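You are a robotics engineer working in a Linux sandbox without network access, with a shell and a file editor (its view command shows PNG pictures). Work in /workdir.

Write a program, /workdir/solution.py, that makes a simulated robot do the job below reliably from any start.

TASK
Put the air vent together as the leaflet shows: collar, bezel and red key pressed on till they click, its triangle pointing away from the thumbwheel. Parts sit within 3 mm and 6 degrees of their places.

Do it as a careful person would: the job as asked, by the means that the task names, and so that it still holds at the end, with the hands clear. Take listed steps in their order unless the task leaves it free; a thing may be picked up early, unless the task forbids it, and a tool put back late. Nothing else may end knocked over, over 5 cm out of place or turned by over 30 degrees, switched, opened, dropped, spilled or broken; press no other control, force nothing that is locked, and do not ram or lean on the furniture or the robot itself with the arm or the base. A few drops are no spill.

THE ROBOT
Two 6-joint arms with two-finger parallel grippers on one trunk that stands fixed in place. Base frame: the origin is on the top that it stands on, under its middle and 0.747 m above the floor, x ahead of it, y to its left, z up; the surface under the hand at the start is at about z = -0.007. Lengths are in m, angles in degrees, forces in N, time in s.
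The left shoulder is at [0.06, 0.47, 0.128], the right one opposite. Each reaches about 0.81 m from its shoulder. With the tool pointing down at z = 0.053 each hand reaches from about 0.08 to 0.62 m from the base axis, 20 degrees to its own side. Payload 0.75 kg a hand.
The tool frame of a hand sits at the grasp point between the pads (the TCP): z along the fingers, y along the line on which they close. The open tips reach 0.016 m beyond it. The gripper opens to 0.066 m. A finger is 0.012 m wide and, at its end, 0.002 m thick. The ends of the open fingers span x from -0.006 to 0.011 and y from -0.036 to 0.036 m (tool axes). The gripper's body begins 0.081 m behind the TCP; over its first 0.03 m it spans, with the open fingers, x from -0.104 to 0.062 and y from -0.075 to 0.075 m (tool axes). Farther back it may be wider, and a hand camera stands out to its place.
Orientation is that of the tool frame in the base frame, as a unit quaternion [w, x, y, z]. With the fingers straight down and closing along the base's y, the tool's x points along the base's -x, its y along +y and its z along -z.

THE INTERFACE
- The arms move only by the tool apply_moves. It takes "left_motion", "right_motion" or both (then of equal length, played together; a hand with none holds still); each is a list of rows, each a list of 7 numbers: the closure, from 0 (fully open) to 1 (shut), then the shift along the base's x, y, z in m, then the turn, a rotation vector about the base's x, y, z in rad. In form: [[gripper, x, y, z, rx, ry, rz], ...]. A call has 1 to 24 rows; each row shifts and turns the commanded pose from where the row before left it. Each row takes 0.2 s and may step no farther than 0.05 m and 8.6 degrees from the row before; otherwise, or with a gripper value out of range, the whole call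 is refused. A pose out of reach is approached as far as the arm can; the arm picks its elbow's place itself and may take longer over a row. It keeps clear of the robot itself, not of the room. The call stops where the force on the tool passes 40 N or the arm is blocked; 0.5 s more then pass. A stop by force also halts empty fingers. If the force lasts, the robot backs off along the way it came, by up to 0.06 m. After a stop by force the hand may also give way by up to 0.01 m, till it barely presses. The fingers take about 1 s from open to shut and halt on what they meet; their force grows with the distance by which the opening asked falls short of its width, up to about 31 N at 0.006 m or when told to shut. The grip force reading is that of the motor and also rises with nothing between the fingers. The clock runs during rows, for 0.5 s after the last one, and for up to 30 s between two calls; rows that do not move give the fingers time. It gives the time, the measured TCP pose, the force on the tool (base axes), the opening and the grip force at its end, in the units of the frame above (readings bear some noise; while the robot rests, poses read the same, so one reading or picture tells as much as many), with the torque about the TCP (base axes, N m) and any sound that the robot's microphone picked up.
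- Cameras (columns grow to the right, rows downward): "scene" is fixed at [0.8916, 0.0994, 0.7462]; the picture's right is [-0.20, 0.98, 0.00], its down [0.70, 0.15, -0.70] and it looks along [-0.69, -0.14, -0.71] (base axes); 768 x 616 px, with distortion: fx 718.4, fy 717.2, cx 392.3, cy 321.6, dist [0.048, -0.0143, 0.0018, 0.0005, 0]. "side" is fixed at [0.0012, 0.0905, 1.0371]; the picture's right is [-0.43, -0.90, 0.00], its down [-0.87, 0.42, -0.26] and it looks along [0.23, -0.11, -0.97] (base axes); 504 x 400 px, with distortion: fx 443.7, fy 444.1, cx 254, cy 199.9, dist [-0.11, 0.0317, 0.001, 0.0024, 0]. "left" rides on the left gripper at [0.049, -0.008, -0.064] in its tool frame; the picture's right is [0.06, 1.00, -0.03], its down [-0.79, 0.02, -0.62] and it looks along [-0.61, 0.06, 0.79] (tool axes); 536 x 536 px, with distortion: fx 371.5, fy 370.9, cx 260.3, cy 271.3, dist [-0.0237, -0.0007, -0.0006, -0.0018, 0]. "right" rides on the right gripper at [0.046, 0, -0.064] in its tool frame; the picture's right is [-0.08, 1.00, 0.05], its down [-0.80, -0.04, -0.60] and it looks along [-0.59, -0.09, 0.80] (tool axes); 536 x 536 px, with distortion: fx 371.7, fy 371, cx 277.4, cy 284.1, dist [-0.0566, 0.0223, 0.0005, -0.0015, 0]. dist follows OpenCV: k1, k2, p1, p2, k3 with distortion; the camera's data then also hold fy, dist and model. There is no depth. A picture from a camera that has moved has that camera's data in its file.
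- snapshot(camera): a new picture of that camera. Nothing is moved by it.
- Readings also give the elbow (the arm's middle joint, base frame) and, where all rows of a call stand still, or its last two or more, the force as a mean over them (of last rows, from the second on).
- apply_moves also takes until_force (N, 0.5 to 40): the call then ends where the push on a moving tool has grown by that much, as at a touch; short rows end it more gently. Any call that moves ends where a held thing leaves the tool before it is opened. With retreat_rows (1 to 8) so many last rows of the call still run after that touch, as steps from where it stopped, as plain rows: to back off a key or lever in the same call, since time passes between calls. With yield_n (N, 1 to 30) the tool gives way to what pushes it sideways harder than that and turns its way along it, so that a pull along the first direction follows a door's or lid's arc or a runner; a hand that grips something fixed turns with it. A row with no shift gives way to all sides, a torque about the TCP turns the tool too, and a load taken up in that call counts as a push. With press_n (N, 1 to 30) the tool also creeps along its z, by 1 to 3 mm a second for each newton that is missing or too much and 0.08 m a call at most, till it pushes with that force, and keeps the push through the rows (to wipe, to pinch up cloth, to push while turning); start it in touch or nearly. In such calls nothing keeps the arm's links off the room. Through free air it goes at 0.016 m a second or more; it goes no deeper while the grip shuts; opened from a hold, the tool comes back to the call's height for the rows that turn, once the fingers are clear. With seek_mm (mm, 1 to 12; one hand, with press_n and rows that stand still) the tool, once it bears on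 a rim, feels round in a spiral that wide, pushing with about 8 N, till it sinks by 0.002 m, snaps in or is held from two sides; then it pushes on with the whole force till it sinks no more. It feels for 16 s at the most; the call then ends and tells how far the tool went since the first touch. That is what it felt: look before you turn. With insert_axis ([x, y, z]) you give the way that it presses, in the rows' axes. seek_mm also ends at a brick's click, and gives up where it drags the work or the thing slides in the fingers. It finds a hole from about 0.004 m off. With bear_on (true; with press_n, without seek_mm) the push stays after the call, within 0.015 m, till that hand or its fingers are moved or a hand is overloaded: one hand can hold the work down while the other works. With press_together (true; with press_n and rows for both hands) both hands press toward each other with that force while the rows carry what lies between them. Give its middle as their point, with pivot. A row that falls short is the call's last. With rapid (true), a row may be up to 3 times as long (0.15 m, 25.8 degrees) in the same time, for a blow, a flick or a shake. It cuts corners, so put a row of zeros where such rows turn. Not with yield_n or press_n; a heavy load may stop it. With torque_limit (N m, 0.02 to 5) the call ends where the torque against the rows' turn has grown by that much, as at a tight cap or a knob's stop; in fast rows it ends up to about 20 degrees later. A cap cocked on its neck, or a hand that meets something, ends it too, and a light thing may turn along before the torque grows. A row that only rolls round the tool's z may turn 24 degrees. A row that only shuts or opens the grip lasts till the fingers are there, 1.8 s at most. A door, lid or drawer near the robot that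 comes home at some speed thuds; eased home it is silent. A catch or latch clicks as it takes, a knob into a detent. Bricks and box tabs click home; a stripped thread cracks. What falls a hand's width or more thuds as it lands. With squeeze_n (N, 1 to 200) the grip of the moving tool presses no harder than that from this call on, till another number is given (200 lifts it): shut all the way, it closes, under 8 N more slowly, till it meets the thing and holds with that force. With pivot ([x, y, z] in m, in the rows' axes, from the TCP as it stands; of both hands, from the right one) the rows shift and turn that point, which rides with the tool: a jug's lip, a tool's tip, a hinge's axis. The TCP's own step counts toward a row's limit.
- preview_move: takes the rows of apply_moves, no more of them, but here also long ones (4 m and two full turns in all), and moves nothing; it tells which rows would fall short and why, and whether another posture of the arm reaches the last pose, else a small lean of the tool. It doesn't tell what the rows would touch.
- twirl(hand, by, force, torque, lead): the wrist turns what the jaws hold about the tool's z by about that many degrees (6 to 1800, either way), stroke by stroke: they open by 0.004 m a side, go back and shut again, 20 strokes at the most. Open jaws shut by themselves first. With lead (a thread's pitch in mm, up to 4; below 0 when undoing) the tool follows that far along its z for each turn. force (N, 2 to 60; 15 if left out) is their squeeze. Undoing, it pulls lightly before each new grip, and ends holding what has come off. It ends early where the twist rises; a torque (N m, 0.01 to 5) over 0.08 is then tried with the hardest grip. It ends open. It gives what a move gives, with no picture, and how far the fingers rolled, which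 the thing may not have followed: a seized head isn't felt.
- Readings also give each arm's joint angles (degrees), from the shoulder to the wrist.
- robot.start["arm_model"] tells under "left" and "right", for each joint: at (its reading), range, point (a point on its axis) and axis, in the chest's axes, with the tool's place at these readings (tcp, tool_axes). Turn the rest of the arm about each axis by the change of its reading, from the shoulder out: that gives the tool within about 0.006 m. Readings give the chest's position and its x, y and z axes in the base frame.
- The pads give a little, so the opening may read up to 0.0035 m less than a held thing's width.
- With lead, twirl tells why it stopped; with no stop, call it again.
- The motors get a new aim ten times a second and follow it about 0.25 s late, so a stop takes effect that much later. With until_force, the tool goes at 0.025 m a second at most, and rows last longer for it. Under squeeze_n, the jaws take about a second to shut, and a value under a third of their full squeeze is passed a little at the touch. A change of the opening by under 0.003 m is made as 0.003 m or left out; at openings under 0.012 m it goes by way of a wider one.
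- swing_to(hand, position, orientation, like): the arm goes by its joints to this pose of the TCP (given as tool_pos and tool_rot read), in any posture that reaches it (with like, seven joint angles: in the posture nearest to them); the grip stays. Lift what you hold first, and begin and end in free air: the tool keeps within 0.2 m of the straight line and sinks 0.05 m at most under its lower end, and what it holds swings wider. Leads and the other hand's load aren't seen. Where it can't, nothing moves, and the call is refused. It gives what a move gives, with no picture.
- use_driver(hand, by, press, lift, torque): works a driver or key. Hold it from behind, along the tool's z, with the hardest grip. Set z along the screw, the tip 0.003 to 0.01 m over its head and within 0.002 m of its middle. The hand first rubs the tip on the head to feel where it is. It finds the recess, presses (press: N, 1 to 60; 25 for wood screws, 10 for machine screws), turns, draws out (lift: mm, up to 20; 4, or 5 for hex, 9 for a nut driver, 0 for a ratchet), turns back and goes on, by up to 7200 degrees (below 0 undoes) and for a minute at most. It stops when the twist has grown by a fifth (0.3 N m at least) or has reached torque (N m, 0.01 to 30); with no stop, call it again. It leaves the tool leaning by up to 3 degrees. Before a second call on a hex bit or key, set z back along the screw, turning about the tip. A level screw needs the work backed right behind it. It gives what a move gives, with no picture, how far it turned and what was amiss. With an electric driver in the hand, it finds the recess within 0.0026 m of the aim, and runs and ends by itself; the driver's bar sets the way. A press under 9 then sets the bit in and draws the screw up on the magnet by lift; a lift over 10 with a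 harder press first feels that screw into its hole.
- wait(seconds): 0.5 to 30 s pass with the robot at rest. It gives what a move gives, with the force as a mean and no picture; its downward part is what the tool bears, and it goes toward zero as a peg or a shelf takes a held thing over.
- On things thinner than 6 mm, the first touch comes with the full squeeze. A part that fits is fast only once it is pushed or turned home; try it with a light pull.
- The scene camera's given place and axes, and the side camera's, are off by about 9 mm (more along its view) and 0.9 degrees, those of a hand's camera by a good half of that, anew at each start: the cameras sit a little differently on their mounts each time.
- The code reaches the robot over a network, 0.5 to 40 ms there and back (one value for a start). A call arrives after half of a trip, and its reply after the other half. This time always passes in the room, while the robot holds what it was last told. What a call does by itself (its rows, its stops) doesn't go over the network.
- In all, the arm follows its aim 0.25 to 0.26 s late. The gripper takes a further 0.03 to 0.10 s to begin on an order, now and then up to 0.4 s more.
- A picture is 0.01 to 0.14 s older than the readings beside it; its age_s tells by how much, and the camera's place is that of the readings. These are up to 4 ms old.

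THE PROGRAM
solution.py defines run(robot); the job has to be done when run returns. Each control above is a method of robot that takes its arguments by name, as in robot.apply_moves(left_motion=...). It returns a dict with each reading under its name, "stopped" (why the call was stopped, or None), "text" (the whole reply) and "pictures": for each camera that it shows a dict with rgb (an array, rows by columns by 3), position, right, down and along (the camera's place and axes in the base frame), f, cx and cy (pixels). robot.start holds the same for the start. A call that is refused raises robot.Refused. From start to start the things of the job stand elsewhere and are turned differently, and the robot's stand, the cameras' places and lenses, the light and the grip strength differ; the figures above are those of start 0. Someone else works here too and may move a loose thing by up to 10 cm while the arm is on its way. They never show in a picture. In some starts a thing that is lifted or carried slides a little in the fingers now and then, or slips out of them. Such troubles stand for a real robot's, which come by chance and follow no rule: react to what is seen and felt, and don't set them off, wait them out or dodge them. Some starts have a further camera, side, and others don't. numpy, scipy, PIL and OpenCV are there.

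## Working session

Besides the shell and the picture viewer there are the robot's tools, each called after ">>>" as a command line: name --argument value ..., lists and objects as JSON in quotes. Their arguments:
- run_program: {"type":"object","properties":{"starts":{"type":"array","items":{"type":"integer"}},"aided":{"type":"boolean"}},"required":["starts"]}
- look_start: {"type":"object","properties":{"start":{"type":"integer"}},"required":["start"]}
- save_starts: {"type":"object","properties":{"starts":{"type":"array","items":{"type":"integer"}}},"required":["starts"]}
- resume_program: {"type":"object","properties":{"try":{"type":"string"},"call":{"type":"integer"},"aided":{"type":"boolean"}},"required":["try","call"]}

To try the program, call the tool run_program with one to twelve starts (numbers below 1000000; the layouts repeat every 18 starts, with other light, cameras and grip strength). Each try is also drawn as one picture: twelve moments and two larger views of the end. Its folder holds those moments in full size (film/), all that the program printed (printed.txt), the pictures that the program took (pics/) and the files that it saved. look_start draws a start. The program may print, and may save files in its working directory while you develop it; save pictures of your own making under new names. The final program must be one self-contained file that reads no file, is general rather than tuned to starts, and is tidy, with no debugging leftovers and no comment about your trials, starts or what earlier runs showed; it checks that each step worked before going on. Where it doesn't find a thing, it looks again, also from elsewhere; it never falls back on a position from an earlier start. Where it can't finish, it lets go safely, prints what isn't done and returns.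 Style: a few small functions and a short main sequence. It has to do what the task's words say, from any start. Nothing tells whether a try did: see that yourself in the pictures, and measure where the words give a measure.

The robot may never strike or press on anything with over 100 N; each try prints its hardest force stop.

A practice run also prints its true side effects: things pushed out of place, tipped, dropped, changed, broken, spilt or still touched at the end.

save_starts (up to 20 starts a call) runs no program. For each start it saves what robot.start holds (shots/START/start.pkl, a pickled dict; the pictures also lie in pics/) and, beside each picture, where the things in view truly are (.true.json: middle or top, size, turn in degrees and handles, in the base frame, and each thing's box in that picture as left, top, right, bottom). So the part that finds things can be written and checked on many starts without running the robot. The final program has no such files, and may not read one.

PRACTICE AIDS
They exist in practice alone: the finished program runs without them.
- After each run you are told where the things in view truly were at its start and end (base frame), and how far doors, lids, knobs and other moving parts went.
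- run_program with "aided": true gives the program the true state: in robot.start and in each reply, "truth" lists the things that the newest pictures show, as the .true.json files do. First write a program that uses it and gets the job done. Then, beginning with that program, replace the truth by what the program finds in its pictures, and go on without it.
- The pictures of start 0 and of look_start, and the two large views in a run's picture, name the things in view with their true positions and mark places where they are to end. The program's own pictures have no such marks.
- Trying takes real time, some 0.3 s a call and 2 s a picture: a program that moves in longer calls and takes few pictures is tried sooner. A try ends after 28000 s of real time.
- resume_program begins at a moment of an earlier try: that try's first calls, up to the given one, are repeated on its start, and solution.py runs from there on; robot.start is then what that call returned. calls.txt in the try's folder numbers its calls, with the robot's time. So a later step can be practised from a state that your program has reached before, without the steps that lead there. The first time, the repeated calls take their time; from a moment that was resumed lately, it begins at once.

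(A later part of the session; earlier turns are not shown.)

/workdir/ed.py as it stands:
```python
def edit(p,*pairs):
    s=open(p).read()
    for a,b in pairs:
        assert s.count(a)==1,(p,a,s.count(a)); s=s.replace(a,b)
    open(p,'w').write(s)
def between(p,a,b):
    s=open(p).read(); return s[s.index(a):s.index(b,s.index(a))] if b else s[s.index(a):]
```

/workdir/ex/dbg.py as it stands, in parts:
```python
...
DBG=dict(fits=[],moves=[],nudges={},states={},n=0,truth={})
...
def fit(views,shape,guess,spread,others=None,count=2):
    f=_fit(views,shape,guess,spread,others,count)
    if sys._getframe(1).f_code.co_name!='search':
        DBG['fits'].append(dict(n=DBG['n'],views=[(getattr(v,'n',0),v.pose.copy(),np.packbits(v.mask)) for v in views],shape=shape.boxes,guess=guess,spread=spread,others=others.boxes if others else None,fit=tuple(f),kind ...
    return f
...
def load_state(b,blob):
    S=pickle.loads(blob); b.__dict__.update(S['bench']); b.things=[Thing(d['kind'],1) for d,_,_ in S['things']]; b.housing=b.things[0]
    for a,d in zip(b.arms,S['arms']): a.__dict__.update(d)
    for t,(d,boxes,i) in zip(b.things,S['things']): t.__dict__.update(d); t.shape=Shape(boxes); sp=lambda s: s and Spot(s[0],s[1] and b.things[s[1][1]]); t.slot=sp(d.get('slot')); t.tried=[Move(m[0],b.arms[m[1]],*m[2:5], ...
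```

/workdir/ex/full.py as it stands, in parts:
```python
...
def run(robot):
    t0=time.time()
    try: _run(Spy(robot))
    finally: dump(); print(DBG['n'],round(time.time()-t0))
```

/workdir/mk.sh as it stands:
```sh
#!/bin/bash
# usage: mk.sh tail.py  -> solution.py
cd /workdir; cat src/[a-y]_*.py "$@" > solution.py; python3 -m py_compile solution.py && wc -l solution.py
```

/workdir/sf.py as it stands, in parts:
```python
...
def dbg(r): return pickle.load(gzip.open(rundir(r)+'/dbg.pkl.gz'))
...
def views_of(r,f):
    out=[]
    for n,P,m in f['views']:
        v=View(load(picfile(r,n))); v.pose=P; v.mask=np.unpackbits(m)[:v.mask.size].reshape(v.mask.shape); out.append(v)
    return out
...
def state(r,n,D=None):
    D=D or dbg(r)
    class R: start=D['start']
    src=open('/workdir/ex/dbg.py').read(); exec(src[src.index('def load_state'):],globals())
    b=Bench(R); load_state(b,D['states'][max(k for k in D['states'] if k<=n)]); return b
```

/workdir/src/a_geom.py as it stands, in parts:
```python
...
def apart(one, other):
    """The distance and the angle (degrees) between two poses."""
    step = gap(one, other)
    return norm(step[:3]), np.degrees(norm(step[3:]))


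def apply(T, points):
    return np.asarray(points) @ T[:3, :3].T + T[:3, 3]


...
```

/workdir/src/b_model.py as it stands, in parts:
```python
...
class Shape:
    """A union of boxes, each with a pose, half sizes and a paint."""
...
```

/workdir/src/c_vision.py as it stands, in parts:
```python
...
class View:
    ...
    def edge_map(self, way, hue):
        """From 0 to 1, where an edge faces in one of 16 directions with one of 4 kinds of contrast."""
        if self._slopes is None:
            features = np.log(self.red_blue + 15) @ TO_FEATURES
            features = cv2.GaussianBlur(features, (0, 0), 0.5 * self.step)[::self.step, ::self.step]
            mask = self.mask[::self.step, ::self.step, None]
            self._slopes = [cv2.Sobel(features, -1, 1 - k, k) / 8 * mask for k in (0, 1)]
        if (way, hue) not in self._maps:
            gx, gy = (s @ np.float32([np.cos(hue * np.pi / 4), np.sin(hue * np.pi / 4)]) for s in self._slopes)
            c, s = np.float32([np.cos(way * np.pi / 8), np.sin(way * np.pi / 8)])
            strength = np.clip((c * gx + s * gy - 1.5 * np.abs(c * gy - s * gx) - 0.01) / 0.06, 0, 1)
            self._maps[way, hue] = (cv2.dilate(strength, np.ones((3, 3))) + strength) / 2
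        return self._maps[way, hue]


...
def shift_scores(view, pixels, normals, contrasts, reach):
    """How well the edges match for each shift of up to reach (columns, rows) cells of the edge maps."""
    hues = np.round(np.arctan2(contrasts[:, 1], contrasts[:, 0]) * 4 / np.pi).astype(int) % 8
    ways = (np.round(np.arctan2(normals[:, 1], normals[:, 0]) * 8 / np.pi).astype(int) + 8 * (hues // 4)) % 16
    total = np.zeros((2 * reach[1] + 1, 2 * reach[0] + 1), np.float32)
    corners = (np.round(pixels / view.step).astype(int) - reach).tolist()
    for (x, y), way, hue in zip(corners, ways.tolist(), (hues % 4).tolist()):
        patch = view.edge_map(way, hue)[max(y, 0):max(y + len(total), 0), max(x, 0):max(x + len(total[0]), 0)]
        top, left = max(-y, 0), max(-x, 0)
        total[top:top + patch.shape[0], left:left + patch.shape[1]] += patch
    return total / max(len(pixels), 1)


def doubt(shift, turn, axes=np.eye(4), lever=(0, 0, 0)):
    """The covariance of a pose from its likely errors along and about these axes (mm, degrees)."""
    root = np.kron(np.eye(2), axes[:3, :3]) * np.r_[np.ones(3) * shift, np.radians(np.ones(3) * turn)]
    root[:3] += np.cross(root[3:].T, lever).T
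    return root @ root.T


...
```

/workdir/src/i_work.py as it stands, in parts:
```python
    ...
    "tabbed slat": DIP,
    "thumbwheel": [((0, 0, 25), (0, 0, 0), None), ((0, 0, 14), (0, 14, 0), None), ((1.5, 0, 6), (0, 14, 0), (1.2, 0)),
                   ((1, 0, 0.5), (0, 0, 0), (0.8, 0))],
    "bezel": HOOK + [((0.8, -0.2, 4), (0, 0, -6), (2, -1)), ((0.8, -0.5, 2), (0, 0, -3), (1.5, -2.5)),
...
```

View /workdir/v/end.png

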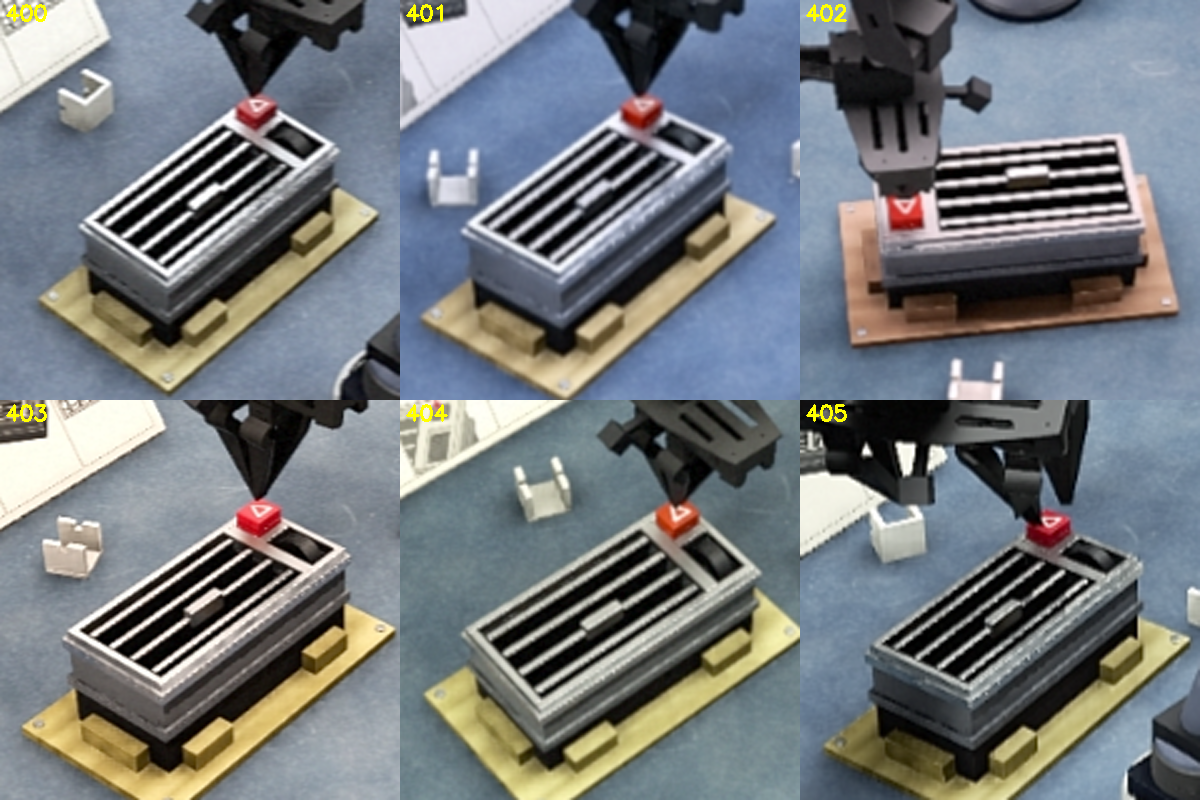

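>>> run_program --starts '[334,335,336,337,338,339,340,342,343,344,345,395]' --aided true

```text
start 334: the program ran to its end; ended at 1170 s after 1284 calls; force stops 0; side effects: none; picture: runs/027_start334/film.png
truly, at the start (base frame, m): short vane middle [0.105, 0.297, 0.011], turned -159.0 degrees; short vane middle [0.115, 0.27, 0.011], turned -159.0 degrees; short vane middle [0.126, 0.242, 0.011], turned -159.0 degrees; short vane middle [0.136, 0.214, 0.011], turned -159.0 degrees; short vane middle [0.147, 0.187, 0.011], turned -159.0 degrees; long slat middle [0.273, -0.257, 0.011], turned 92.0 degrees; tabbed slat middle [0.328, -0.255, 0.013], turned 92.0 degrees; long slat middle [0.245, -0.258, 0.011], turned 92.0 degrees; long slat middle [0.3, -0.256, 0.011], turned 92.0 degrees; thumbwheel middle [0.309, 0.013, 0.007], turned -13.0 degrees; vent collar middle [0.392, 0.314, 0.007], turned -122.0 degrees; vent bezel middle [0.484, -0.363, 0.0], turned 166.0 degrees; hazard key middle [0.284, 0.111, -0.003], turned -64.0 degrees; wheel stand middle [0.351, -0.053, 0.004], turned -62.0 degrees; leaflet middle [0.522, -0.051, 0.123], turned -88.0 degrees; vent housing middle [0.22, -0.046, 0.015], turned -87.0 degrees
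truly, at the end (base frame, m): long slat middle [0.193, -0.032, 0.054], turned 93.0 degrees; tabbed slat middle [0.21, -0.031, 0.057], turned 93.0 degrees; long slat middle [0.244, -0.029, 0.054], turned 93.0 degrees; long slat middle [0.227, -0.03, 0.054], turned 93.0 degrees; thumbwheel middle [0.21, -0.113, 0.057], turned -87.0 degrees; vent collar middle [0.219, -0.046, 0.044], turned -87.0 degrees; vent bezel middle [0.219, -0.046, 0.064], turned -87.0 degrees; hazard key middle [0.243, -0.112, 0.075], turned -87.0 degrees; slat stand middle [0.284, -0.256, 0.004], turned -89.0 degrees; vane stand middle [0.126, 0.243, 0.004], turned 22.0 degrees; vent housing middle [0.219, -0.046, 0.015], turned -87.0 degrees; detailing brush middle [0.547, 0.388, 0.002], turned -34.0 degrees; cleaner bottle middle [0.576, -0.586, 0.097], turned -49.0 degrees; wheel stand middle [0.351, -0.053, 0.004], turned -62.0 degrees
vane 55 L:3.3 p1.1 i0.2
vane 111 L:1.6 p1.2 i0.5
vane 159 L:0.0 p1.2 i0.6
vane 212 L:0.0 p1.1 i0.6
vane 260 L:0.0 p1.1 i0.6
collar 309 L:0.8 p3.0 i0.4 F8 snap
tabbed slat 386 R:0.0 p0.8 i0.6
slat 439 R:0.5 p0.7 i0.6
slat 486 R:0.0 p3.1 i0.4
slat 538 R:0.5 p2.0 i0.3
thumbwheel 589 R:0.1 p1.6 i0.9
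bezel 641 R:0.9 p3.9 i0.6 F10 snap
key 727 L:3.5 p0.6 L:3.1 p0.9 R:0.7 p1.7 i0.6 F12 snap
1284 3962

start 335: the simulator could not run this start; take another

start 336: the simulator could not run this start; take another

start 337: the simulator could not run this start; take another

start 338: the simulator could not run this start; take another

start 339: the simulator could not run this start; take another

start 340: the simulator could not run this start; take another

start 342: the program ran to its end; ended at 1022 s after 826 calls; force stops 0; side effects: none; picture: runs/027_start342/film.png
truly, at the start (base frame, m): short vane middle [0.292, 0.276, 0.014], turned 177.0 degrees; short vane middle [0.29, 0.244, 0.014], turned 177.0 degrees; short vane middle [0.288, 0.212, 0.014], turned 177.0 degrees; short vane middle [0.286, 0.18, 0.014], turned 177.0 degrees; short vane middle [0.284, 0.147, 0.014], turned 177.0 degrees; long slat middle [0.204, -0.237, 0.014], turned 77.0 degrees; tabbed slat middle [0.234, -0.244, 0.017], turned -103.0 degrees; long slat middle [0.175, -0.23, 0.014], turned 77.0 degrees; long slat middle [0.263, -0.251, 0.014], turned -103.0 degrees; thumbwheel middle [0.161, -0.095, 0.01], turned -39.0 degrees; vent collar middle [0.435, 0.183, 0.011], turned -102.0 degrees; vent bezel middle [0.432, -0.256, 0.002], turned -95.0 degrees; hazard key middle [0.49, -0.087, -0.001], turned 54.0 degrees; vent housing middle [0.297, -0.002, 0.019], turned -90.0 degrees; vane stand middle [0.288, 0.212, 0.007], turned -3.0 degrees; slat stand middle [0.219, -0.24, 0.007], turned -103.0 degrees
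truly, at the end (base frame, m): short vane middle [0.297, 0.068, 0.03], turned 180.0 degrees; short vane middle [0.297, 0.042, 0.03], turned 180.0 degrees; short vane middle [0.297, 0.016, 0.03], turned 180.0 degrees; short vane middle [0.297, -0.01, 0.03], turned 180.0 degrees; short vane middle [0.297, -0.036, 0.03], turned 179.0 degrees; long slat middle [0.305, 0.015, 0.062], turned 90.0 degrees; tabbed slat middle [0.287, 0.015, 0.065], turned -90.0 degrees; long slat middle [0.269, 0.015, 0.062], turned 90.0 degrees; long slat middle [0.324, 0.015, 0.062], turned -90.0 degrees; thumbwheel middle [0.281, -0.075, 0.065], turned -91.0 degrees; vent collar middle [0.296, -0.001, 0.05], turned -90.0 degrees; vent bezel middle [0.296, -0.001, 0.073], turned -90.0 degrees; hazard key middle [0.318, -0.075, 0.084], turned -91.0 degrees; slat stand middle [0.218, -0.239, 0.007], turned -104.0 degrees; vane stand middle [0.29, 0.212, 0.007], turned -3.0 degrees; vent housing middle [0.296, -0.001, 0.019], turned -90.0 degrees
vane 55 L:1.2 p0.8 i0.9
vane 106 L:0.0 p0.9 i0.5
vane 156 L:0.0 p0.8 i0.3
vane 200 L:0.0 p1.1 i0.3
vane 244 L:0.0 p1.4 i0.4
collar 289 L:0.8 p1.3 i0.4 F10 snap
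tabbed slat 372 R:1.1 p1.7 i0.9
slat 427 R:0.6 p1.0 i0.6
slat 484 R:1.5 p1.6 i0.6
slat 541 R:1.3 p1.5 i0.4
thumbwheel 593 R:0.0 p1.6 i0.8
bezel 646 R:0.9 p2.9 i0.7 F11 snap
key 740 R:2.5 p1.3 i0.5 F16 snap
826 3746

start 343: the simulator could not run this start; take another

start 344: the program ran to its end; ended at 1062 s after 856 calls; force stops 0; side effects: none; picture: runs/027_start344/film.png
truly, at the start (base frame, m): short vane middle [0.249, 0.249, 0.016], turned 136.0 degrees; short vane middle [0.226, 0.226, 0.016], turned 136.0 degrees; short vane middle [0.203, 0.202, 0.016], turned 136.0 degrees; short vane middle [0.181, 0.179, 0.016], turned 136.0 degrees; short vane middle [0.158, 0.155, 0.016], turned 136.0 degrees; long slat middle [0.26, -0.362, 0.016], turned -113.0 degrees; tabbed slat middle [0.204, -0.339, 0.019], turned -113.0 degrees; long slat middle [0.175, -0.327, 0.016], turned 67.0 degrees; long slat middle [0.232, -0.351, 0.016], turned 67.0 degrees; thumbwheel middle [0.08, -0.183, 0.012], turned 102.0 degrees; vent collar middle [0.425, 0.129, 0.013], turned -96.0 degrees; vent bezel middle [0.403, -0.315, 0.004], turned 94.0 degrees; hazard key middle [0.387, -0.064, 0.001], turned 10.0 degrees; vane stand middle [0.203, 0.202, 0.008], turned -44.0 degrees; cleaner bottle middle [0.6, -0.62, 0.092], turned -99.0 degrees; vent housing middle [0.259, -0.055, 0.021], turned -94.0 degrees
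truly, at the end (base frame, m): short vane middle [0.257, -0.09, 0.032], turned 176.0 degrees; short vane middle [0.259, -0.064, 0.032], turned -4.0 degrees; short vane middle [0.261, -0.038, 0.032], turned -4.0 degrees; short vane middle [0.262, -0.011, 0.032], turned 176.0 degrees; short vane middle [0.265, 0.015, 0.032], turned 176.0 degrees; long slat middle [0.287, -0.04, 0.064], turned 85.0 degrees; tabbed slat middle [0.25, -0.037, 0.067], turned -94.0 degrees; long slat middle [0.269, -0.038, 0.064], turned 86.0 degrees; long slat middle [0.232, -0.036, 0.064], turned 86.0 degrees; thumbwheel middle [0.239, -0.127, 0.067], turned -95.0 degrees; vent collar middle [0.259, -0.055, 0.052], turned -94.0 degrees; vent bezel middle [0.259, -0.055, 0.075], turned -94.0 degrees; hazard key middle [0.275, -0.131, 0.087], turned -95.0 degrees; slat stand middle [0.217, -0.344, 0.008], turned -113.0 degrees; vane stand middle [0.204, 0.204, 0.008], turned -43.0 degrees; wheel stand middle [0.384, -0.145, 0.008], turned -59.0 degrees
vane 55 L:2.0 p0.6 i0.3 R:0.0 p1.9 i0.8
vane 146 L:1.8 p3.6 i0.5
vane 193 L:0.3 p0.9 i0.9
vane 244 L:0.0 p0.7 i0.2
vane 292 L:0.0 p0.6 i0.2
collar 337 L:1.0 p3.0 i0.5 F8 snap
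tabbed slat 417 R:1.3 p1.7 i0.3
slat 472 R:0.4 p1.4 i0.8
slat 525 R:1.1 p1.7 i0.5
slat 582 R:0.7 p2.7 i0.3
thumbwheel 640 R:0.0 p0.9 i0.6
bezel 689 R:0.9 p1.9 i0.5 F10 snap
key 772 R:1.6 p2.4 i1.5 F14 snap
856 3833

start 345: the program ran to its end; ended at 1101 s after 878 calls; force stops 0; side effects: none; picture: runs/027_start345/film.png
truly, at the start (base frame, m): short vane middle [0.044, 0.276, 0.017], turned -124.0 degrees; short vane middle [0.072, 0.257, 0.017], turned -124.0 degrees; short vane middle [0.101, 0.238, 0.017], turned -124.0 degrees; short vane middle [0.129, 0.219, 0.017], turned -124.0 degrees; short vane middle [0.158, 0.2, 0.017], turned -123.0 degrees; long slat middle [0.169, -0.242, 0.017], turned 118.0 degrees; tabbed slat middle [0.197, -0.227, 0.02], turned 118.0 degrees; long slat middle [0.14, -0.257, 0.017], turned 118.0 degrees; long slat middle [0.226, -0.213, 0.017], turned 117.0 degrees; thumbwheel middle [0.355, -0.105, 0.012], turned 81.0 degrees; vent collar middle [0.352, 0.306, 0.013], turned 98.0 degrees; vent bezel middle [0.381, -0.303, 0.004], turned -76.0 degrees; hazard key middle [0.44, -0.099, 0.001], turned -14.0 degrees; vent housing middle [0.264, 0.017, 0.022], turned -80.0 degrees; slat stand middle [0.183, -0.235, 0.009], turned -62.0 degrees; wheel stand middle [0.406, 0.014, 0.009], turned -40.0 degrees
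truly, at the end (base frame, m): short vane middle [0.252, 0.09, 0.034], turned 10.0 degrees; short vane middle [0.256, 0.063, 0.034], turned 10.0 degrees; short vane middle [0.261, 0.036, 0.034], turned -170.0 degrees; short vane middle [0.266, 0.008, 0.034], turned -170.0 degrees; short vane middle [0.271, -0.019, 0.034], turned -170.0 degrees; long slat middle [0.232, 0.03, 0.067], turned -80.0 degrees; tabbed slat middle [0.251, 0.033, 0.07], turned -80.0 degrees; long slat middle [0.27, 0.036, 0.067], turned -80.0 degrees; long slat middle [0.289, 0.04, 0.067], turned -80.0 degrees; thumbwheel middle [0.263, -0.062, 0.07], turned -80.0 degrees; vent collar middle [0.264, 0.018, 0.055], turned -80.0 degrees; vent bezel middle [0.264, 0.018, 0.079], turned -80.0 degrees; hazard key middle [0.3, -0.055, 0.091], turned -79.0 degrees; slat stand middle [0.182, -0.235, 0.009], turned -63.0 degrees; vane stand middle [0.1, 0.237, 0.009], turned 57.0 degrees; detailing brush middle [0.521, 0.448, 0.004], turned -66.0 degrees
vane 55 L:0.0 p2.0 i1.0
vane 103 L:0.0 p1.6 i0.8
vane 148 L:0.0 p3.0 i1.0
vane 194 L:0.6 p3.1 i0.8
vane 245 L:0.6 p1.0 i0.8
the collar is not where it was; looking again
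collar 293 L:0.0 !298 L:0.6 p1.3 i0.4 F8 snap
tabbed slat 404 R:1.1 p1.1 i0.7
slat 468 R:0.4 p3.1 i0.8
slat 526 R:0.9 p0.9 i0.5
slat 582 R:1.0 p3.5 i1.0
thumbwheel 639 R:0.0 p6.8 p1.7 i0.9
bezel 714 R:0.9 p1.1 i1.2 F8 snap
key 796 R:0.4 p0.6 i0.4 F18 snap
878 3806

start 395: the program ran to its end; ended at 1372 s after 1128 calls; force stops 0; side effects: none; picture: runs/027_start395/film.png
truly, at the start (base frame, m): short vane middle [0.248, 0.211, 0.015], turned 165.0 degrees; short vane middle [0.24, 0.181, 0.015], turned 165.0 degrees; short vane middle [0.233, 0.151, 0.015], turned 165.0 degrees; short vane middle [0.225, 0.12, 0.015], turned 165.0 degrees; short vane middle [0.217, 0.09, 0.015], turned 166.0 degrees; long slat middle [0.283, -0.354, 0.015], turned -100.0 degrees; tabbed slat middle [0.225, -0.344, 0.018], turned -100.0 degrees; long slat middle [0.196, -0.338, 0.015], turned 80.0 degrees; long slat middle [0.254, -0.349, 0.015], turned 80.0 degrees; thumbwheel middle [0.109, -0.342, 0.011], turned -151.0 degrees; vent collar middle [0.41, 0.241, 0.012], turned -49.0 degrees; vent bezel middle [0.379, -0.284, 0.003], turned -95.0 degrees; hazard key middle [0.118, -0.139, 0.0], turned -36.0 degrees; detailing brush middle [0.607, 0.368, 0.005], turned -39.0 degrees; slat stand middle [0.24, -0.346, 0.008], turned -100.0 degrees; vent housing middle [0.276, -0.09, 0.019], turned -90.0 degrees
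truly, at the end (base frame, m): short vane middle [0.276, -0.124, 0.031], turned -1.0 degrees; short vane middle [0.276, -0.099, 0.031], turned 179.0 degrees; short vane middle [0.276, -0.073, 0.031], turned 179.0 degrees; short vane middle [0.276, -0.048, 0.031], turned -1.0 degrees; short vane middle [0.277, -0.022, 0.031], turned -1.0 degrees; long slat middle [0.249, -0.073, 0.061], turned -91.0 degrees; tabbed slat middle [0.267, -0.073, 0.064], turned -91.0 degrees; long slat middle [0.302, -0.074, 0.061], turned 89.0 degrees; long slat middle [0.285, -0.073, 0.061], turned 89.0 degrees; thumbwheel middle [0.261, -0.161, 0.064], turned -91.0 degrees; vent collar middle [0.275, -0.09, 0.05], turned -91.0 degrees; vent bezel middle [0.275, -0.09, 0.072], turned -91.0 degrees; hazard key middle [0.296, -0.162, 0.083], turned -91.0 degrees; slat stand middle [0.238, -0.345, 0.008], turned -101.0 degrees; vent housing middle [0.275, -0.09, 0.019], turned -91.0 degrees; vane stand middle [0.233, 0.151, 0.008], turned -15.0 degrees
vane 89 L:2.0 p1.0 i0.2 R:0.0 p1.4 i0.7
vane 179 R:3.7 p2.2 i0.4
vane 228 R:2.5 p4.6 p1.6 i0.6
vane 301 L:1.1 p2.6 i0.6
vane 352 L:0.0 p2.5 i0.5
collar 405 L:1.4 p1.9 i0.2 F9 snap
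tabbed slat 494 R:0.6 p3.7 i0.4
slat 551 R:0.4 p3.0 i0.4
slat 606 R:0.0 p2.9 i0.6
slat 660 R:0.8 p5.1 p0.7 i0.3
thumbwheel 746 R:1.8 p7.4 p6.0 p6.3 p5.7 p0.6 R:1.8 p0.6 i0.9
bezel 936 R:0.9 p2.1 i1.3 F14 snap
the key is not where it was; looking again
key 1017 R:0.4 !1026 R:1.2 p1.1 i1.1 F14 snap
1128 4109
```

```bash
cd /workdir; ls -la runs | grep 027; for s in 335 336 343; do ls -la runs/027_start$s 2>/dev/null | head; tail -3 runs/027_start$s/calls.txt 2>/dev/null; cat runs/027_start$s/printed.txt 2>/dev/null; ls runs/027_start$s/pics 2>/dev/null| wc -l; done; free -m; nproc; ps aux --sort=-rss | head -5
```

```text
drwxr-xr-x  4 agent agent 4096 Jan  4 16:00 027_start334
drwxr-xr-x  4 agent agent 4096 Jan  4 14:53 027_start335
drwxr-xr-x  4 agent agent 4096 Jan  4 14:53 027_start336
drwxr-xr-x  4 agent agent 4096 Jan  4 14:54 027_start337
drwxr-xr-x  4 agent agent 4096 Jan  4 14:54 027_start338
drwxr-xr-x  4 agent agent 4096 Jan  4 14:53 027_start339
drwxr-xr-x  4 agent agent 4096 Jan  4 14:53 027_start340
drwxr-xr-x  4 agent agent 4096 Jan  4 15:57 027_start342
drwxr-xr-x  4 agent agent 4096 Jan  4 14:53 027_start343
drwxr-xr-x  4 agent agent 4096 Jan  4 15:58 027_start344
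drwxr-xr-x  4 agent agent 4096 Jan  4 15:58 027_start345
drwxr-xr-x  4 agent agent 4096 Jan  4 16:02 027_start395
total 136
drwxr-xr-x  4 agent agent  4096 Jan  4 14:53 .
drwxr-xr-x 98 agent agent  4096 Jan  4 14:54 ..
drwxr-xr-x  2 agent agent 36864 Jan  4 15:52 .link
drwxr-xr-x  2 agent agent 12288 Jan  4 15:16 pics
-rw-r--r--  1 agent agent   298 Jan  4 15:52 printed.txt
-rw-r--r--  1 agent agent 73634 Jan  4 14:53 solution.py
vane 55 L:1.1 p1.4 i0.9
vane 104 L:0.0 p1.4 i0.9
vane 162 L:0.0 p1.3 i1.0
vane 213 L:0.0 p1.3 i0.8
vane 263 L:0.5 p1.2 i1.0
collar 314 L:0.7 p1.2 i0.3 F10 snap
tabbed slat 402 R:0.8 p1.1 i0.8
slat 455 R:0.3 p2.4 i1.0
slat 510 R:0.4 p2.2 i0.5
slat 569 R:0.9 p1.6 i0.6
thumbwheel 633 R:1.0 p1.2 i1.2
324
total 136
drwxr-xr-x  4 agent agent  4096 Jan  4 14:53 .
drwxr-xr-x 98 agent agent  4096 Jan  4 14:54 ..
drwxr-xr-x  2 agent agent 36864 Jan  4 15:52 .link
drwxr-xr-x  2 agent agent 12288 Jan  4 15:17 pics
-rw-r--r--  1 agent agent   247 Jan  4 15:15 printed.txt
-rw-r--r--  1 agent agent 73634 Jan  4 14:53 solution.py
vane 55 L:2.3 p2.6 i0.5
vane 108 L:0.6 p1.4 i0.7
vane 155 L:0.0 p1.3 i0.7
vane 207 L:0.0 p3.2 i0.5
vane 256 L:0.0 p0.9 i0.6
collar 307 L:1.3 p2.1 i0.3 F8 snap
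tabbed slat 392 R:0.0 p2.2 i0.6
slat 450 R:0.5 p1.9 i0.5
slat 504 R:0.4 p14.7 p1.0 i1.0
304
total 136
drwxr-xr-x  4 agent agent  4096 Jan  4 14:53 .
drwxr-xr-x 98 agent agent  4096 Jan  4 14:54 ..
drwxr-xr-x  2 agent agent 36864 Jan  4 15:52 .link
drwxr-xr-x  2 agent agent 12288 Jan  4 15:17 pics
-rw-r--r--  1 agent agent   242 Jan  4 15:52 printed.txt
-rw-r--r--  1 agent agent 73634 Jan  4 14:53 solution.py
vane 85 L:0.6 p3.0 i0.8
vane 132 L:0.0 p1.5 i0.7
vane 180 L:0.0 p3.4 i0.5
vane 235 L:0.0 p1.5 i0.7
vane 287 L:1.2 p1.5 i0.7
collar 340 L:0.0 p1.4 i0.3 F12 snap
tabbed slat 422 R:1.2 p0.7 i0.2
slat 487 R:0.4 p3.6 i0.9
slat 539 R:0.3 p1.1 i0.6
298
               total        used        free      shared  buff/cache   available
Mem:            3984         383        3599          13         251        3601
Swap:              0           0           0
2
USER       PID %CPU %MEM    VSZ   RSS TTY      STAT START   TIME COMMAND
root         1  0.6  0.3  66732 14140 ?        S<Ll 06:50   3:38 /process_api --firecracker-init --addr 0.0.0.0:2024 --max-ws-buffer-size 32768 --block-local-connections --log-vsock-port 5002 --control-vsock-port 5001 --listen-vsock-port 2024 --tcp-readiness-only --auth-required
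agent     9319  0.0  0.1   7112  4240 ?        R    16:05   0:00 ps aux --sort=-rss
agent      501  0.0  0.0   6088  3308 ?        Ss   06:50   0:00 bash /dev/fd/3
```

```bash
cd /workdir && cat dev.py | head -40; python3 - <<'E'
from ed import edit
edit('src/c_vision.py',
('''"""From 0 to 1, where an edge faces''','''"""From 0 to 100, where an edge faces'''),
('''            strength = np.clip((c * gx + s * gy - 1.5 * np.abs(c * gy - s * gx) - 0.01) / 0.06, 0, 1)
            self._maps[way, hue] = (cv2.dilate(strength, np.ones((3, 3))) + strength) / 2
''','''            strength = np.uint8(np.clip((c * gx + s * gy - 1.5 * np.abs(c * gy - s * gx) - 0.01) / 0.06, 0, 1) * 50.5)
            self._maps[way, hue] = cv2.dilate(strength, np.ones((3, 3))) + strength
'''),
('''2 * reach[0] + 1), np.float32)''','''2 * reach[0] + 1), np.uint16)'''),
('''return total / max(len(pixels), 1)''','''return total / (100 * max(len(pixels), 1))'''))
E
./mk.sh; time python3 /tmp/m.py
```

```text
import os
os.environ['OMP_NUM_THREADS']=os.environ['OPENBLAS_NUM_THREADS']='1'
import json, glob, pickle, time, sys
for _f in sorted(glob.glob('/workdir/src/[a-y]_*.py')): exec(compile(open(_f).read(),_f,'exec'))
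from mont import mont
np.set_printoptions(precision=2,suppress=True,linewidth=200)
def load(path):
    d=json.load(open(path[:-4]+'.json')); d['rgb']=cv2.imread(path)[:,:,::-1].copy(); return d
def draw(view,items,z=2,gamma=0.7,text='',crop=False):
    im=(255*(view.rgb[:,:,::-1]/255)**gamma).astype(np.uint8)
    im[view.mask==0]=im[view.mask==0]*0.7+[0,40,0]
    im=cv2.resize(im,None,fx=z,fy=z,interpolation=cv2.INTER_CUBIC); allp=[]
    for k,it in enumerate(items):
        p,n,c,_=outline(view,*it,most=3000)
        if len(p)==0: continue
        px=motion(view,it[1],p)[0]; m,cl=nearest_edges(view,px,n,c,1.2); allp.append(px)
        for q,nn,mm,cc in zip(px,n,m,cl):
            q=(q+.5)*z-.5; t=np.array([nn[1],-nn[0]])*1.5
            cv2.line(im,tuple(np.int32((q-t)*16)),tuple(np.int32((q+t)*16)),[(0,255,0),(255,255,0),(0,255,255)][k%3] if abs(mm)<1.5 and cc>0.25 else (0,0,255),1,cv2.LINE_AA,4)
    if crop and allp:
        a=np.vstack(allp); lo=np.maximum(a.min(0)-15,0)*z; hi=(a.max(0)+15)*z; im=im[int(lo[1]):int(hi[1]),int(lo[0]):int(hi[0])].copy()
    if view.step==2: im=cv2.rotate(im,cv2.ROTATE_180)
    cv2.putText(im,text,(3,16),0,0.55,(0,255,255),1)
    return im
SV=[0,1,2,4,7,9,11,12,13,15,16,17]
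NM={'vent housing':'housing','vent collar':'collar','vent bezel':'bezel','hazard key':'key'}
def truth(s,d=None):
    T={}
    for k in (s%18,s%18+18):
        for f in glob.glob(f'/workdir/shots/{k}/pics/*.true.json'):
            for t in json.load(open(f))['things']: T[t['name']]=t
    if d: T.update(d['TRU'])
    sc=T['vent collar']['size'][0]*1000/185.6; tz=T['vent collar']['foot_top_z'][0]*1000
    out={NM.get(n,n):pose((t['centre'][0]*1000,t['centre'][1]*1000,tz+sc*{'vent housing':8,'thumbwheel':17,'tabbed slat':24.8}.get(n,0)),t['yaw']) for n,t in T.items()}
    return out,sc,tz
def sv(s): return pickle.load(open(f'/workdir/data/sv/{s}.pkl','rb'))
def calviews(s):
    d=sv(s); x,S=pickle.load(open('/workdir/data/cal.pkl','rb'))[s]; V=[]
    for p in d['P']:
        v=View(p['pic']); v.tag=p['tag']
1408 solution.py
395 leaf 0mm 542/y0/l0/p0 | vane 0mm 1518/y0/l0/p610 | slat 1mm 1472/y0/l0/p0 | coll 2mm 1315/y698/l0/p0 | beze 0mm 813/y589/l0/p124 | key 0mm 482/y242/l119/p16 | thum BAD 197mm 7/y5/l0/p0 69
247.072
real	1m10.166s
user	1m10.115s
sys	0m0.068s
```

```bash
cd /workdir && cat hl.py tr.py sf.py | head -80; python3 hl.py 027_start395 746 800 thumb | cut -c1-220
```

```text
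# hl.py RUN from to [truth filter]: tool tip in housing frame
from sf import *
r=sys.argv[1]; D=dbg(r); a,e=int(sys.argv[2]),int(sys.argv[3]); M={m[0]:m for m in D['moves']}; b=state(r,a,D); H=inv(b.housing.pose)
f=lambda v:' '.join('%5.1f'%x for x in v)
MF={m[0]:m for m in D.get('misfit',[])}; last=None
for n in range(a,e+1):
    if n in M:
        _,name,k,o=M[n]
        for arm in b.arms:
            if arm.side+'_motion' in k:
                arm.take_in(o); T=H@arm.pose@TIP; err=f(gap(H@D['nudges'][n][1]@TIP,T)*[1,1,1,57,57,57]) if n in D['nudges'] else 'rows %d'%len(k[arm.side+'_motion'])
                print(n,arm.side[0],f(T[:3,3]),'|',err,'| F',' '.join('%.0f'%x for x in H[:3,:3]@arm.force),'w%.1f'%arm.width,o.get('heard',''),(o['stopped'] or '')[:60])
    elif n in D['truth'] and len(sys.argv)>4:
        t=[(np.round(apply(H,1000*np.array(t['centre'])),0).tolist(),round((t['yaw']-yaw_of(b.housing.pose)+90)%180-90),t['tilt']) for t in D['truth'][n] if any(w in t['name'] for w in sys.argv[4:]) and 'stand' not in t['name']]
        if t!=last and t: print(n,'true',*t); last=t
    for x in D['fits']:
        if x['n']==n and x['kind']: print(n,'fit',x['kind'],f(to_step(H@x['fit'][0])*[1,1,1,57,57,57]),'%.2f'%x['fit'][1],'moved',f(gap(H@x['guess'],H@x['fit'][0])*[1,1,1,57,57,57]),'#%d'%[id(y) for y in D['fits']].index(id(x)),'misfit %.1f'%MF[n][3] if n in MF else '')
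# tr.py RUN name from to: changes of truth
from sf import *
D=dbg(sys.argv[1]); last=None
for n in sorted(D['truth']):
    t=[(np.round(1000*np.array(t['centre'])).tolist(),t['yaw'],t['tilt']) for t in D['truth'][n] if sys.argv[2] in t['name']]
    if t and t!=last and int(sys.argv[3])<=n<=int(sys.argv[4]): print(n,*t); last=t
# usage: sf.py RUN [fit indices]  -> lists fits or draws them to v/f.png
from dev import *
import gzip
def rundir(r): return sorted(glob.glob(f'/workdir/runs/{r}*'))[0] if not os.path.isdir(f'/workdir/runs/{r}') else f'/workdir/runs/{r}'
def dbg(r): return pickle.load(gzip.open(rundir(r)+'/dbg.pkl.gz'))
def picfile(r,n):
    calls=[int(l.split()[0]) for l in open(rundir(r)+'/calls.txt') if 'snapshot' in l]
    fs=sorted(glob.glob(f'{rundir(r)}/pics/*.png'),key=lambda f:int(os.path.basename(f).split('_')[0]))
    return fs[len(fs)-len(calls)+calls.index(n)]
def views_of(r,f):
    out=[]
    for n,P,m in f['views']:
        v=View(load(picfile(r,n))); v.pose=P; v.mask=np.unpackbits(m)[:v.mask.size].reshape(v.mask.shape); out.append(v)
    return out
if __name__=='__main__':
    r=sys.argv[1]; D=dbg(r)
    if len(sys.argv)==2:
        for i,f in enumerate(D['fits']): print(i,f['n'],[v[0] for v in f['views']],f['kind'],'%.2f %d'%f['fit'][1:],gap(f['guess'],f['fit'][0])*[1,1,1,57,57,57])
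    else:
        ims=[]
        for i in map(int,sys.argv[2:]):
            f=D['fits'][i]
            for v in views_of(r,f):
                ims.append(draw(v,[(Shape(f['shape']),f['fit'][0],Shape(f['others']) if f['others'] else None)],z=float(os.environ.get('Z',1.5)),text=f"{i} {f['kind']} {f['fit'][1]:.2f}",crop=bool(os.environ.get('CROP'))))
        mont(ims,'v/f.png',int(os.environ.get('C',2)))
def state(r,n,D=None):
    D=D or dbg(r)
    class R: start=D['start']
    src=open('/workdir/ex/dbg.py').read(); exec(src[src.index('def load_state'):],globals())
    b=Bench(R); load_state(b,D['states'][max(k for k in D['states'] if k<=n)]); return b
746 true ([255.0, -164.0, 10.0], -61, 0)
751 l -463.7 -26.3 265.9 | rows 17 | F 4 9 5 w66.0  
752 r 253.9 -163.1 119.5 | rows 24 | F -1 -0 4 w65.7  
753 r 253.8 -163.1 118.8 | rows 1 | F -2 1 5 w65.7  
754 fit thumbwheel 253.1 -164.3   8.8  -0.2   0.1 118.2 0.76 moved  -1.0  -0.5   0.2  -0.0   0.0   0.0 #171 
755 r 252.0 -163.8  54.5 | rows 9 | F -1 -0 6 w22.4  
756 fit thumbwheel 253.1 -164.4   8.9  -0.1   0.1 118.4 0.65 moved   0.0  -0.1   0.1   0.1   0.0   0.2 #172 
757 r 250.7 -163.8  49.9 |  -1.7   0.2   1.4   0.0  -0.1  -0.1 | F -0 -1 5 w22.4  
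758 r 252.0 -163.3  43.2 |  -0.8   0.9   0.6  -0.3  -0.2   0.1 | F -2 0 5 w22.4  
759 r 252.1 -163.9  36.5 |  -1.0   0.5  -0.2  -0.2  -0.2  -0.4 | F -2 -0 4 w22.4  
760 r 252.3 -164.3  31.1 |  -0.1  -0.2   0.5  -0.1   0.1   0.0 | F -1 0 6 w22.4  
761 r 253.1 -165.3  24.6 |   0.3  -1.0  -0.1  -0.1  -0.2  -0.2 | F -1 -0 4 w22.4  
762 r 253.2 -164.8  18.5 |   0.1  -0.4  -0.2   0.2  -0.0   0.0 | F -1 -1 6 w22.4  
763 r 253.5 -164.8  18.3 | rows 2 | F -3 1 4 w10.6  
764 r 252.6 -164.6  23.4 |  -0.9   0.2   0.3   0.1   0.6  -0.0 | F 0 1 -9 w10.6  
765 r 251.7 -164.6  27.5 |  -1.8   0.1  -0.4   0.1   0.8  -0.1 | F -1 1 -8 w10.6  
766 r 251.2 -164.7  32.4 |  -2.3   0.0  -0.3   0.1   0.6   0.0 | F -0 1 -8 w10.6  
767 r 251.7 -164.7  37.2 |  -1.8   0.1  -0.3   0.2   0.2  -0.2 | F -0 1 -8 w10.6  
768 r  82.7 -47.8 151.9 | rows 24 | F 8 -7 -1 w10.6  
769 r  71.8 -14.3 107.3 | rows 5 | F -2 1 4 w10.6  
770 l -84.7 -101.3 216.4 | rows 17 | F -10 -1 -4 w66.0  
771 true ([75.0, -14.0, 99.0], -1, 1)
773 true ([75.0, -14.0, 99.0], 0, 1)
773 fit thumbwheel  72.0 -14.8  97.5   2.7  -2.1   0.3 0.70 moved   0.1  -0.4  -0.2   2.6  -1.5   0.3 #175 
774 r  72.2 -13.6 100.1 |   0.4  -0.1  -1.8   0.0  -0.7  -0.3 | F -1 1 4 w10.6  
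775 r  70.4 -13.3  96.0 |  -1.3  -0.5  -0.7  -0.0  -0.4  -0.3 | F -2 1 5 w10.6  
776 r  71.2 -13.3  95.9 |  -0.6  -0.5  -0.0   0.0  -0.3   0.0 | F -3 2 -1 w10.6  
777 r  71.9 -12.2  91.3 |  -0.2   0.9  -1.1  -0.1  -0.4   0.1 | F -10 11 -1 w10.6  
778 r  73.5 -13.2  88.7 |   0.4  -0.3  -0.3   0.1  -0.1  -0.2 | F -9 10 -2 w10.6  
779 r  74.0 -12.9  84.9 |  -0.1  -0.1  -0.7   0.3  -0.1  -0.1 | F -9 10 -2 w10.6  
780 r  77.8 -11.1  81.6 |   3.0   1.7   0.3   0.3  -0.4   0.3 | F -1 -1 6 w10.6  
781 r  77.9 -11.1  81.5 |   2.3   1.6   3.7   0.2  -0.2  -0.1 | F -2 3 13 w10.6  
782 r  76.8 -11.4  80.9 |   0.6   0.2   2.4   0.1   0.1   0.3 | F 8 -10 4 w10.6  
783 r  75.2 -10.7  80.0 |   0.8   1.5   4.5   0.1  -0.2   0.0 | F 8 -9 10 w10.6  
784 r  74.0 -10.6  78.8 |   1.3   2.1   6.1  -0.1  -0.1  -0.5 | F 8 -7 14 w10.6  
785 r  72.4  -9.3  79.8 | rows 1 | F 7 -8 -2 w10.6  
786 true ([76.0, -10.0, 72.0], -1, 3)
788 fit thumbwheel  72.4 -11.6  69.5  -1.3  -1.1   0.1 0.59 moved   0.1  -1.4  -0.5  -1.5  -0.8   0.6 #178 misfit 7.4
789 r  70.3  -7.2  85.5 |  -2.2   2.1   0.8   0.2  -0.2  -0.3 | F 1 -2 -6 w10.6  
790 r  71.3  -8.9  88.3 |  -1.1   0.4  -1.4  -0.2  -0.6  -0.3 | F -10 9 -3 w10.6  
791 r  72.7  -9.7  93.7 |   0.3  -0.4  -1.0  -0.2  -0.7  -0.2 | F -3 3 -6 w10.6  
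792 r  72.5 -11.2 109.2 | rows 7 | F -1 1 4 w10.6  
793 true ([75.0, -11.0, 101.0], -2, 1)
795 fit thumbwheel  72.7 -12.5  99.4   2.0  -2.1  -0.2 0.64 moved   0.4   0.7   0.5   1.8  -1.5   0.3 #181 
796 r  72.9 -11.6 105.3 |   0.7  -0.2   0.2   0.1  -0.4   0.2 | F -0 1 4 w10.6  
797 r  72.2 -11.9 101.0 |   0.4  -0.1   0.2   0.3  -0.2  -0.2 | F -2 2 5 w10.6  
798 r  71.7 -12.2  97.0 |   0.1  -0.1   0.3  -0.0  -0.3  -0.2 | F -2 1 5 w10.6  
799 r  72.2 -11.1  91.6 |  -0.2   1.1  -1.6  -0.1  -0.7   0.0 | F -9 12 -2 w10.6  
800 r  73.3 -11.9  88.9 |   0.1   0.2  -0.4   0.1  -0.2   0.0 | F -9 11 -2 w10.6  
```

```bash
cd /workdir && cat > t_own.py <<'E'
# error of the held part's estimate in the housing's frame, with and without the hand's own camera aligned on the vent
from sf import *
MID={'vane':-3.3,'slat':-3.3,'tabbed slat':-.3,'thumbwheel':0,'collar':18,'bezel':9.5,'key':6.5}
ALL=[]
for r in sys.argv[1:]:
    D=dbg(r); MF={m[0] for m in D['misfit']}; b=state(r,max(D['states']),D)
    th=np.mean([t['centre'] for n in D['truth'] for t in D['truth'][n] if t['name']=='vent housing'],0)*1000
    bias=th-apply(b.housing.pose,[0,0,18*b.scale]); H=inv(b.housing.pose)
    for i,f in enumerate(D['fits']):
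        if f['kind'] in MID and len(f['views'])>=2 and f['n'] not in MF and apply(H,f['fit'][0][:3,3])[2]>50 and norm(apply(H,f['fit'][0][:3,3])[:2])<100:
            v=views_of(r,f)[0]; a=D['fits'][i-1]; P=apply(f['fit'][0],[0,0,MID[f['kind']]*b.scale])
            t=[1000*np.array(t['centre'])-bias for n,_,_ in f['views'] for t in D['truth'].get(n,[]) if f['kind'].split()[-1] in t['name'] and 'stand' not in t['name']]
            if not t: continue
            t=min(t,key=lambda x:norm(x-P))
            if norm(t-P)>10: continue
            g=fit([v],Shape(a['shape']),a['guess'],doubt(2.5,.5),Shape(a['others']) if a['others'] else None)
            P2=apply(a['guess']@inv(g.pose),P); e=np.r_[H[:3,:3]@(P-t),H[:3,:3]@(P2-t)]; ALL.append(np.r_[e,g.score])
            if np.abs(e).max()>1.8: print(r[-3:],f['n'],f['kind'],e[:3].round(1),e[3:].round(1),'%.2f %d'%g[1:])
ALL=np.array(ALL); print(len(ALL),np.sqrt((ALL**2).mean(0)),ALL[:,6].min())
E
python3 t_own.py 027_start395 027_start334 027_start342 027_start344 027_start345 & python3 t_own.py 025_start341 025_start330 025_start333 025_start332 025_start329 > /tmp/o2; wait; cat /tmp/o2
```

```text
395 378 vane [-0.8  0.3 -1.8] [-1.1 -1.  -2.2] 0.64 229
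395 520 tabbed slat [-0.5  0.2 -2. ] [-0.  -0.2 -3.5] 0.73 506
395 962 bezel [-0.2  0.4 -1.9] [-0.8 -0.6 -2.1] 0.73 291
334 1232 key [-1.3  0.8 -0.9] [-0.6  0.5 -2.6] 0.67 388
345 492 slat [-0.6  0.8 -1.4] [-0.8  0.  -2. ] 0.74 498
345 605 slat [ 1.5  1.5 -1.1] [ 0.9  1.1 -1.8] 0.62 488
345 825 key [ 0.5  0.9 -2.7] [-1.1  0.6 -1.7] 0.72 409
74 [0.59 0.56 0.93 0.78 0.86 1.03 0.69] 0.583914812994887
341 238 vane [ 0.1 -0.9 -1. ] [-0.2 -2.  -1.7] 0.70 195
341 388 vane [ 0.6  0.2 -0.4] [ 1.9 -0.8 -0.5] 0.65 305
341 804 thumbwheel [ 0.1 -0.  -1.8] [-0.4 -1.3 -2. ] 0.73 281
341 913 bezel [-0.5  0.1 -1.7] [-0.2 -0.5 -1.9] 0.63 225
341 1005 key [-0.9  1.4 -2.6] [-1.9  1.8 -3.1] 0.68 393
330 588 slat [-1.3 -0.5  0.3] [-2.7 -1.7  0.2] 0.66 433
330 866 key [-0.8  2.  -1.4] [-0.7  2.  -1.4] 0.77 383
333 917 key [-0.1  1.9 -1.3] [-1.3  1.4 -0.9] 0.73 434
332 474 tabbed slat [-0.  -0.   1.8] [-0.3  0.9  1.5] 0.73 529
329 77 vane [-0.1 -0.3  1.6] [-0.   0.4  1.9] 0.73 170
329 315 vane [-0.9 -1.3  0.9] [-0.2 -2.   0. ] 0.65 317
78 [0.6  0.62 0.89 0.85 0.98 0.95 0.69] 0.5578073880828739
```

```bash
cd /workdir && ls -t ex | head -12; for f in drop.py drop2.py; do echo "--- $f"; cat ex/$f; done; grep -l load_state ex/*
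```

```text
dbg.py
reach.py
prev.py
drop2.py
drop.py
full.py
e3.py
e2.py
e1.py
survey.py
--- drop.py

import os
RNG=np.random.default_rng(os.getpid()+int(time.time()))
DROPS=list(RNG.choice(['vane','slat','tabbed slat','thumbwheel','key','collar','bezel'],2,replace=False))
_travel=Bench.travel
def travel(self,arm,target):
    held=[t for t in self.things if t.base is arm]
    if held and held[0].kind in DROPS:
        DROPS.remove(held[0].kind); f=arm.follow
        def follow(path):
            k=int(RNG.integers(2,len(path)-1)); f(path[:k]); c=arm.closure
            LINE.append('DROP@%d%s'%(DBG['n'],held[0].pose[:3,3].round())); arm.open_to(arm.width+10); arm.open_to(0); f(path[k-1:])
        arm.follow=follow
        try: _travel(self,arm,target)
        finally: del arm.follow
    else: _travel(self,arm,target)
Bench.travel=travel
_find=find_again
def find_again(bench,part):
    save_state(bench); _find(bench,part); LINE.append('found@%d%s up%.1f %s'%(DBG['n'],part.pose[:3,3].round(),part.pose[2,2],true_near(part.kind,part.pose)))
--- drop2.py

RNG=np.random.default_rng(1)
_sup=support
def support(views,shape,T,o):
    s=_sup(views,shape,T,o); SUP.append((round(s),T[:3,3].round().tolist(),round(T[2,2],1))); return s
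SUP=[]
def run(robot):
    robot=Spy(robot); bench=Bench(robot)
    try:
        take_stock(bench)
        for kind in ('vane','tabbed slat','slat','key','thumbwheel'):
            part=next(t for t in bench.things if t.kind==kind); LINE.clear(); n=DBG['n']
            try:
                spots=[Spot(pose(s.pose[:3,3]*[1,1,0]+[0,0,bench.table+50],yaw_of(part.pose))) for s in bare_spots(bench,part)[::2]]
                if not spots: print(kind,'no spot'); continue
                move=min((best_move(bench,part,part.pose,s) for s in spots[::max(1,len(spots)//6)]),key=lambda m:m.cost)
                pick(bench,part,move); bench.travel(move.arm,move.spot.pose@pose(**({'pitch':35} if kind=='thumbwheel' else {'roll':50 if kind=='key' else 5}))@inv(part.place)); free_hands(bench)
                for k in range(4):
                    SUP.clear(); save_state(bench); find_again(bench,part); SUP.sort(reverse=True); far=[s for s in SUP if norm(np.subtract(s[1],SUP[0][1]))>25]
                    LINE.append('found@%d %s %s %s true %s'%(DBG['n'],SUP[:1],far[:1],part.base and 'inrack',true_near(part.kind,part.pose)))
                    if part.upright or k==3: break
                    try: stand_up(bench,part)
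                    except Trouble as t: LINE.append(str(t)); free_hands(bench)
            except Trouble as t: LINE.append(str(t)); free_hands(bench)
            print(kind,n,' '.join(LINE).replace('np.float64',''))
    finally: dump()
ex/dbg.py
```

```bash
cd /workdir && cat > res.py <<'E'
# res.py RUN N [steps]: builds a debug solution that goes on from the saved state at call N
from sf import *
import base64,zlib
D=dbg(sys.argv[1]); N=int(sys.argv[2]); assert N in D['states'],sorted(D['states']); K=int(sys.argv[3]) if sys.argv[3:] else 99
open('ex/_res.py','w').write(f'''
import base64,zlib
DBG['n']={N}
def take_stock(bench): load_state(bench,zlib.decompress(base64.b64decode({base64.b64encode(zlib.compress(D['states'][N]))!r})))
_seats=seats
def seats(bench): return [s for s in _seats(bench) if not any(t.kind==s[0] and apart(t.pose,s[1].pose)[0]<1 for t in bench.things)][:{K}]
''')
os.system('./mk.sh ex/dbg.py ex/full.py ex/_res.py '+' '.join(sys.argv[4:]))
E
python3 - <<'E'
from ed import edit
edit('src/i_work.py',
('''((0, 0, 14), (0, 14, 0), None), ((1.5, 0, 6), (0, 14, 0), (1.2, 0)),
                   ((1, 0, 0.5), (0, 0, 0), (0.8, 0))],''','''((-0.5, 0, 14), (0, 14, 0), None), ((-0.5, 0, 7), (0, 14, 0), (0, 0)),
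                   ((1.5, 0, 6), (0, 14, 0), (1.2, 0)), ((1, 0, 0.5), (0, 0, 0), (0.8, 0))],'''))
edit('ex/full.py',("print(DBG['n'],round(time.time()-t0))","print(DBG['n'],round(time.time()-t0),'s',__import__('resource').getrusage(0).ru_maxrss//1000,'MB')"))
E
python3 res.py 027_start395 746 1
```

```text
1494 solution.py
```

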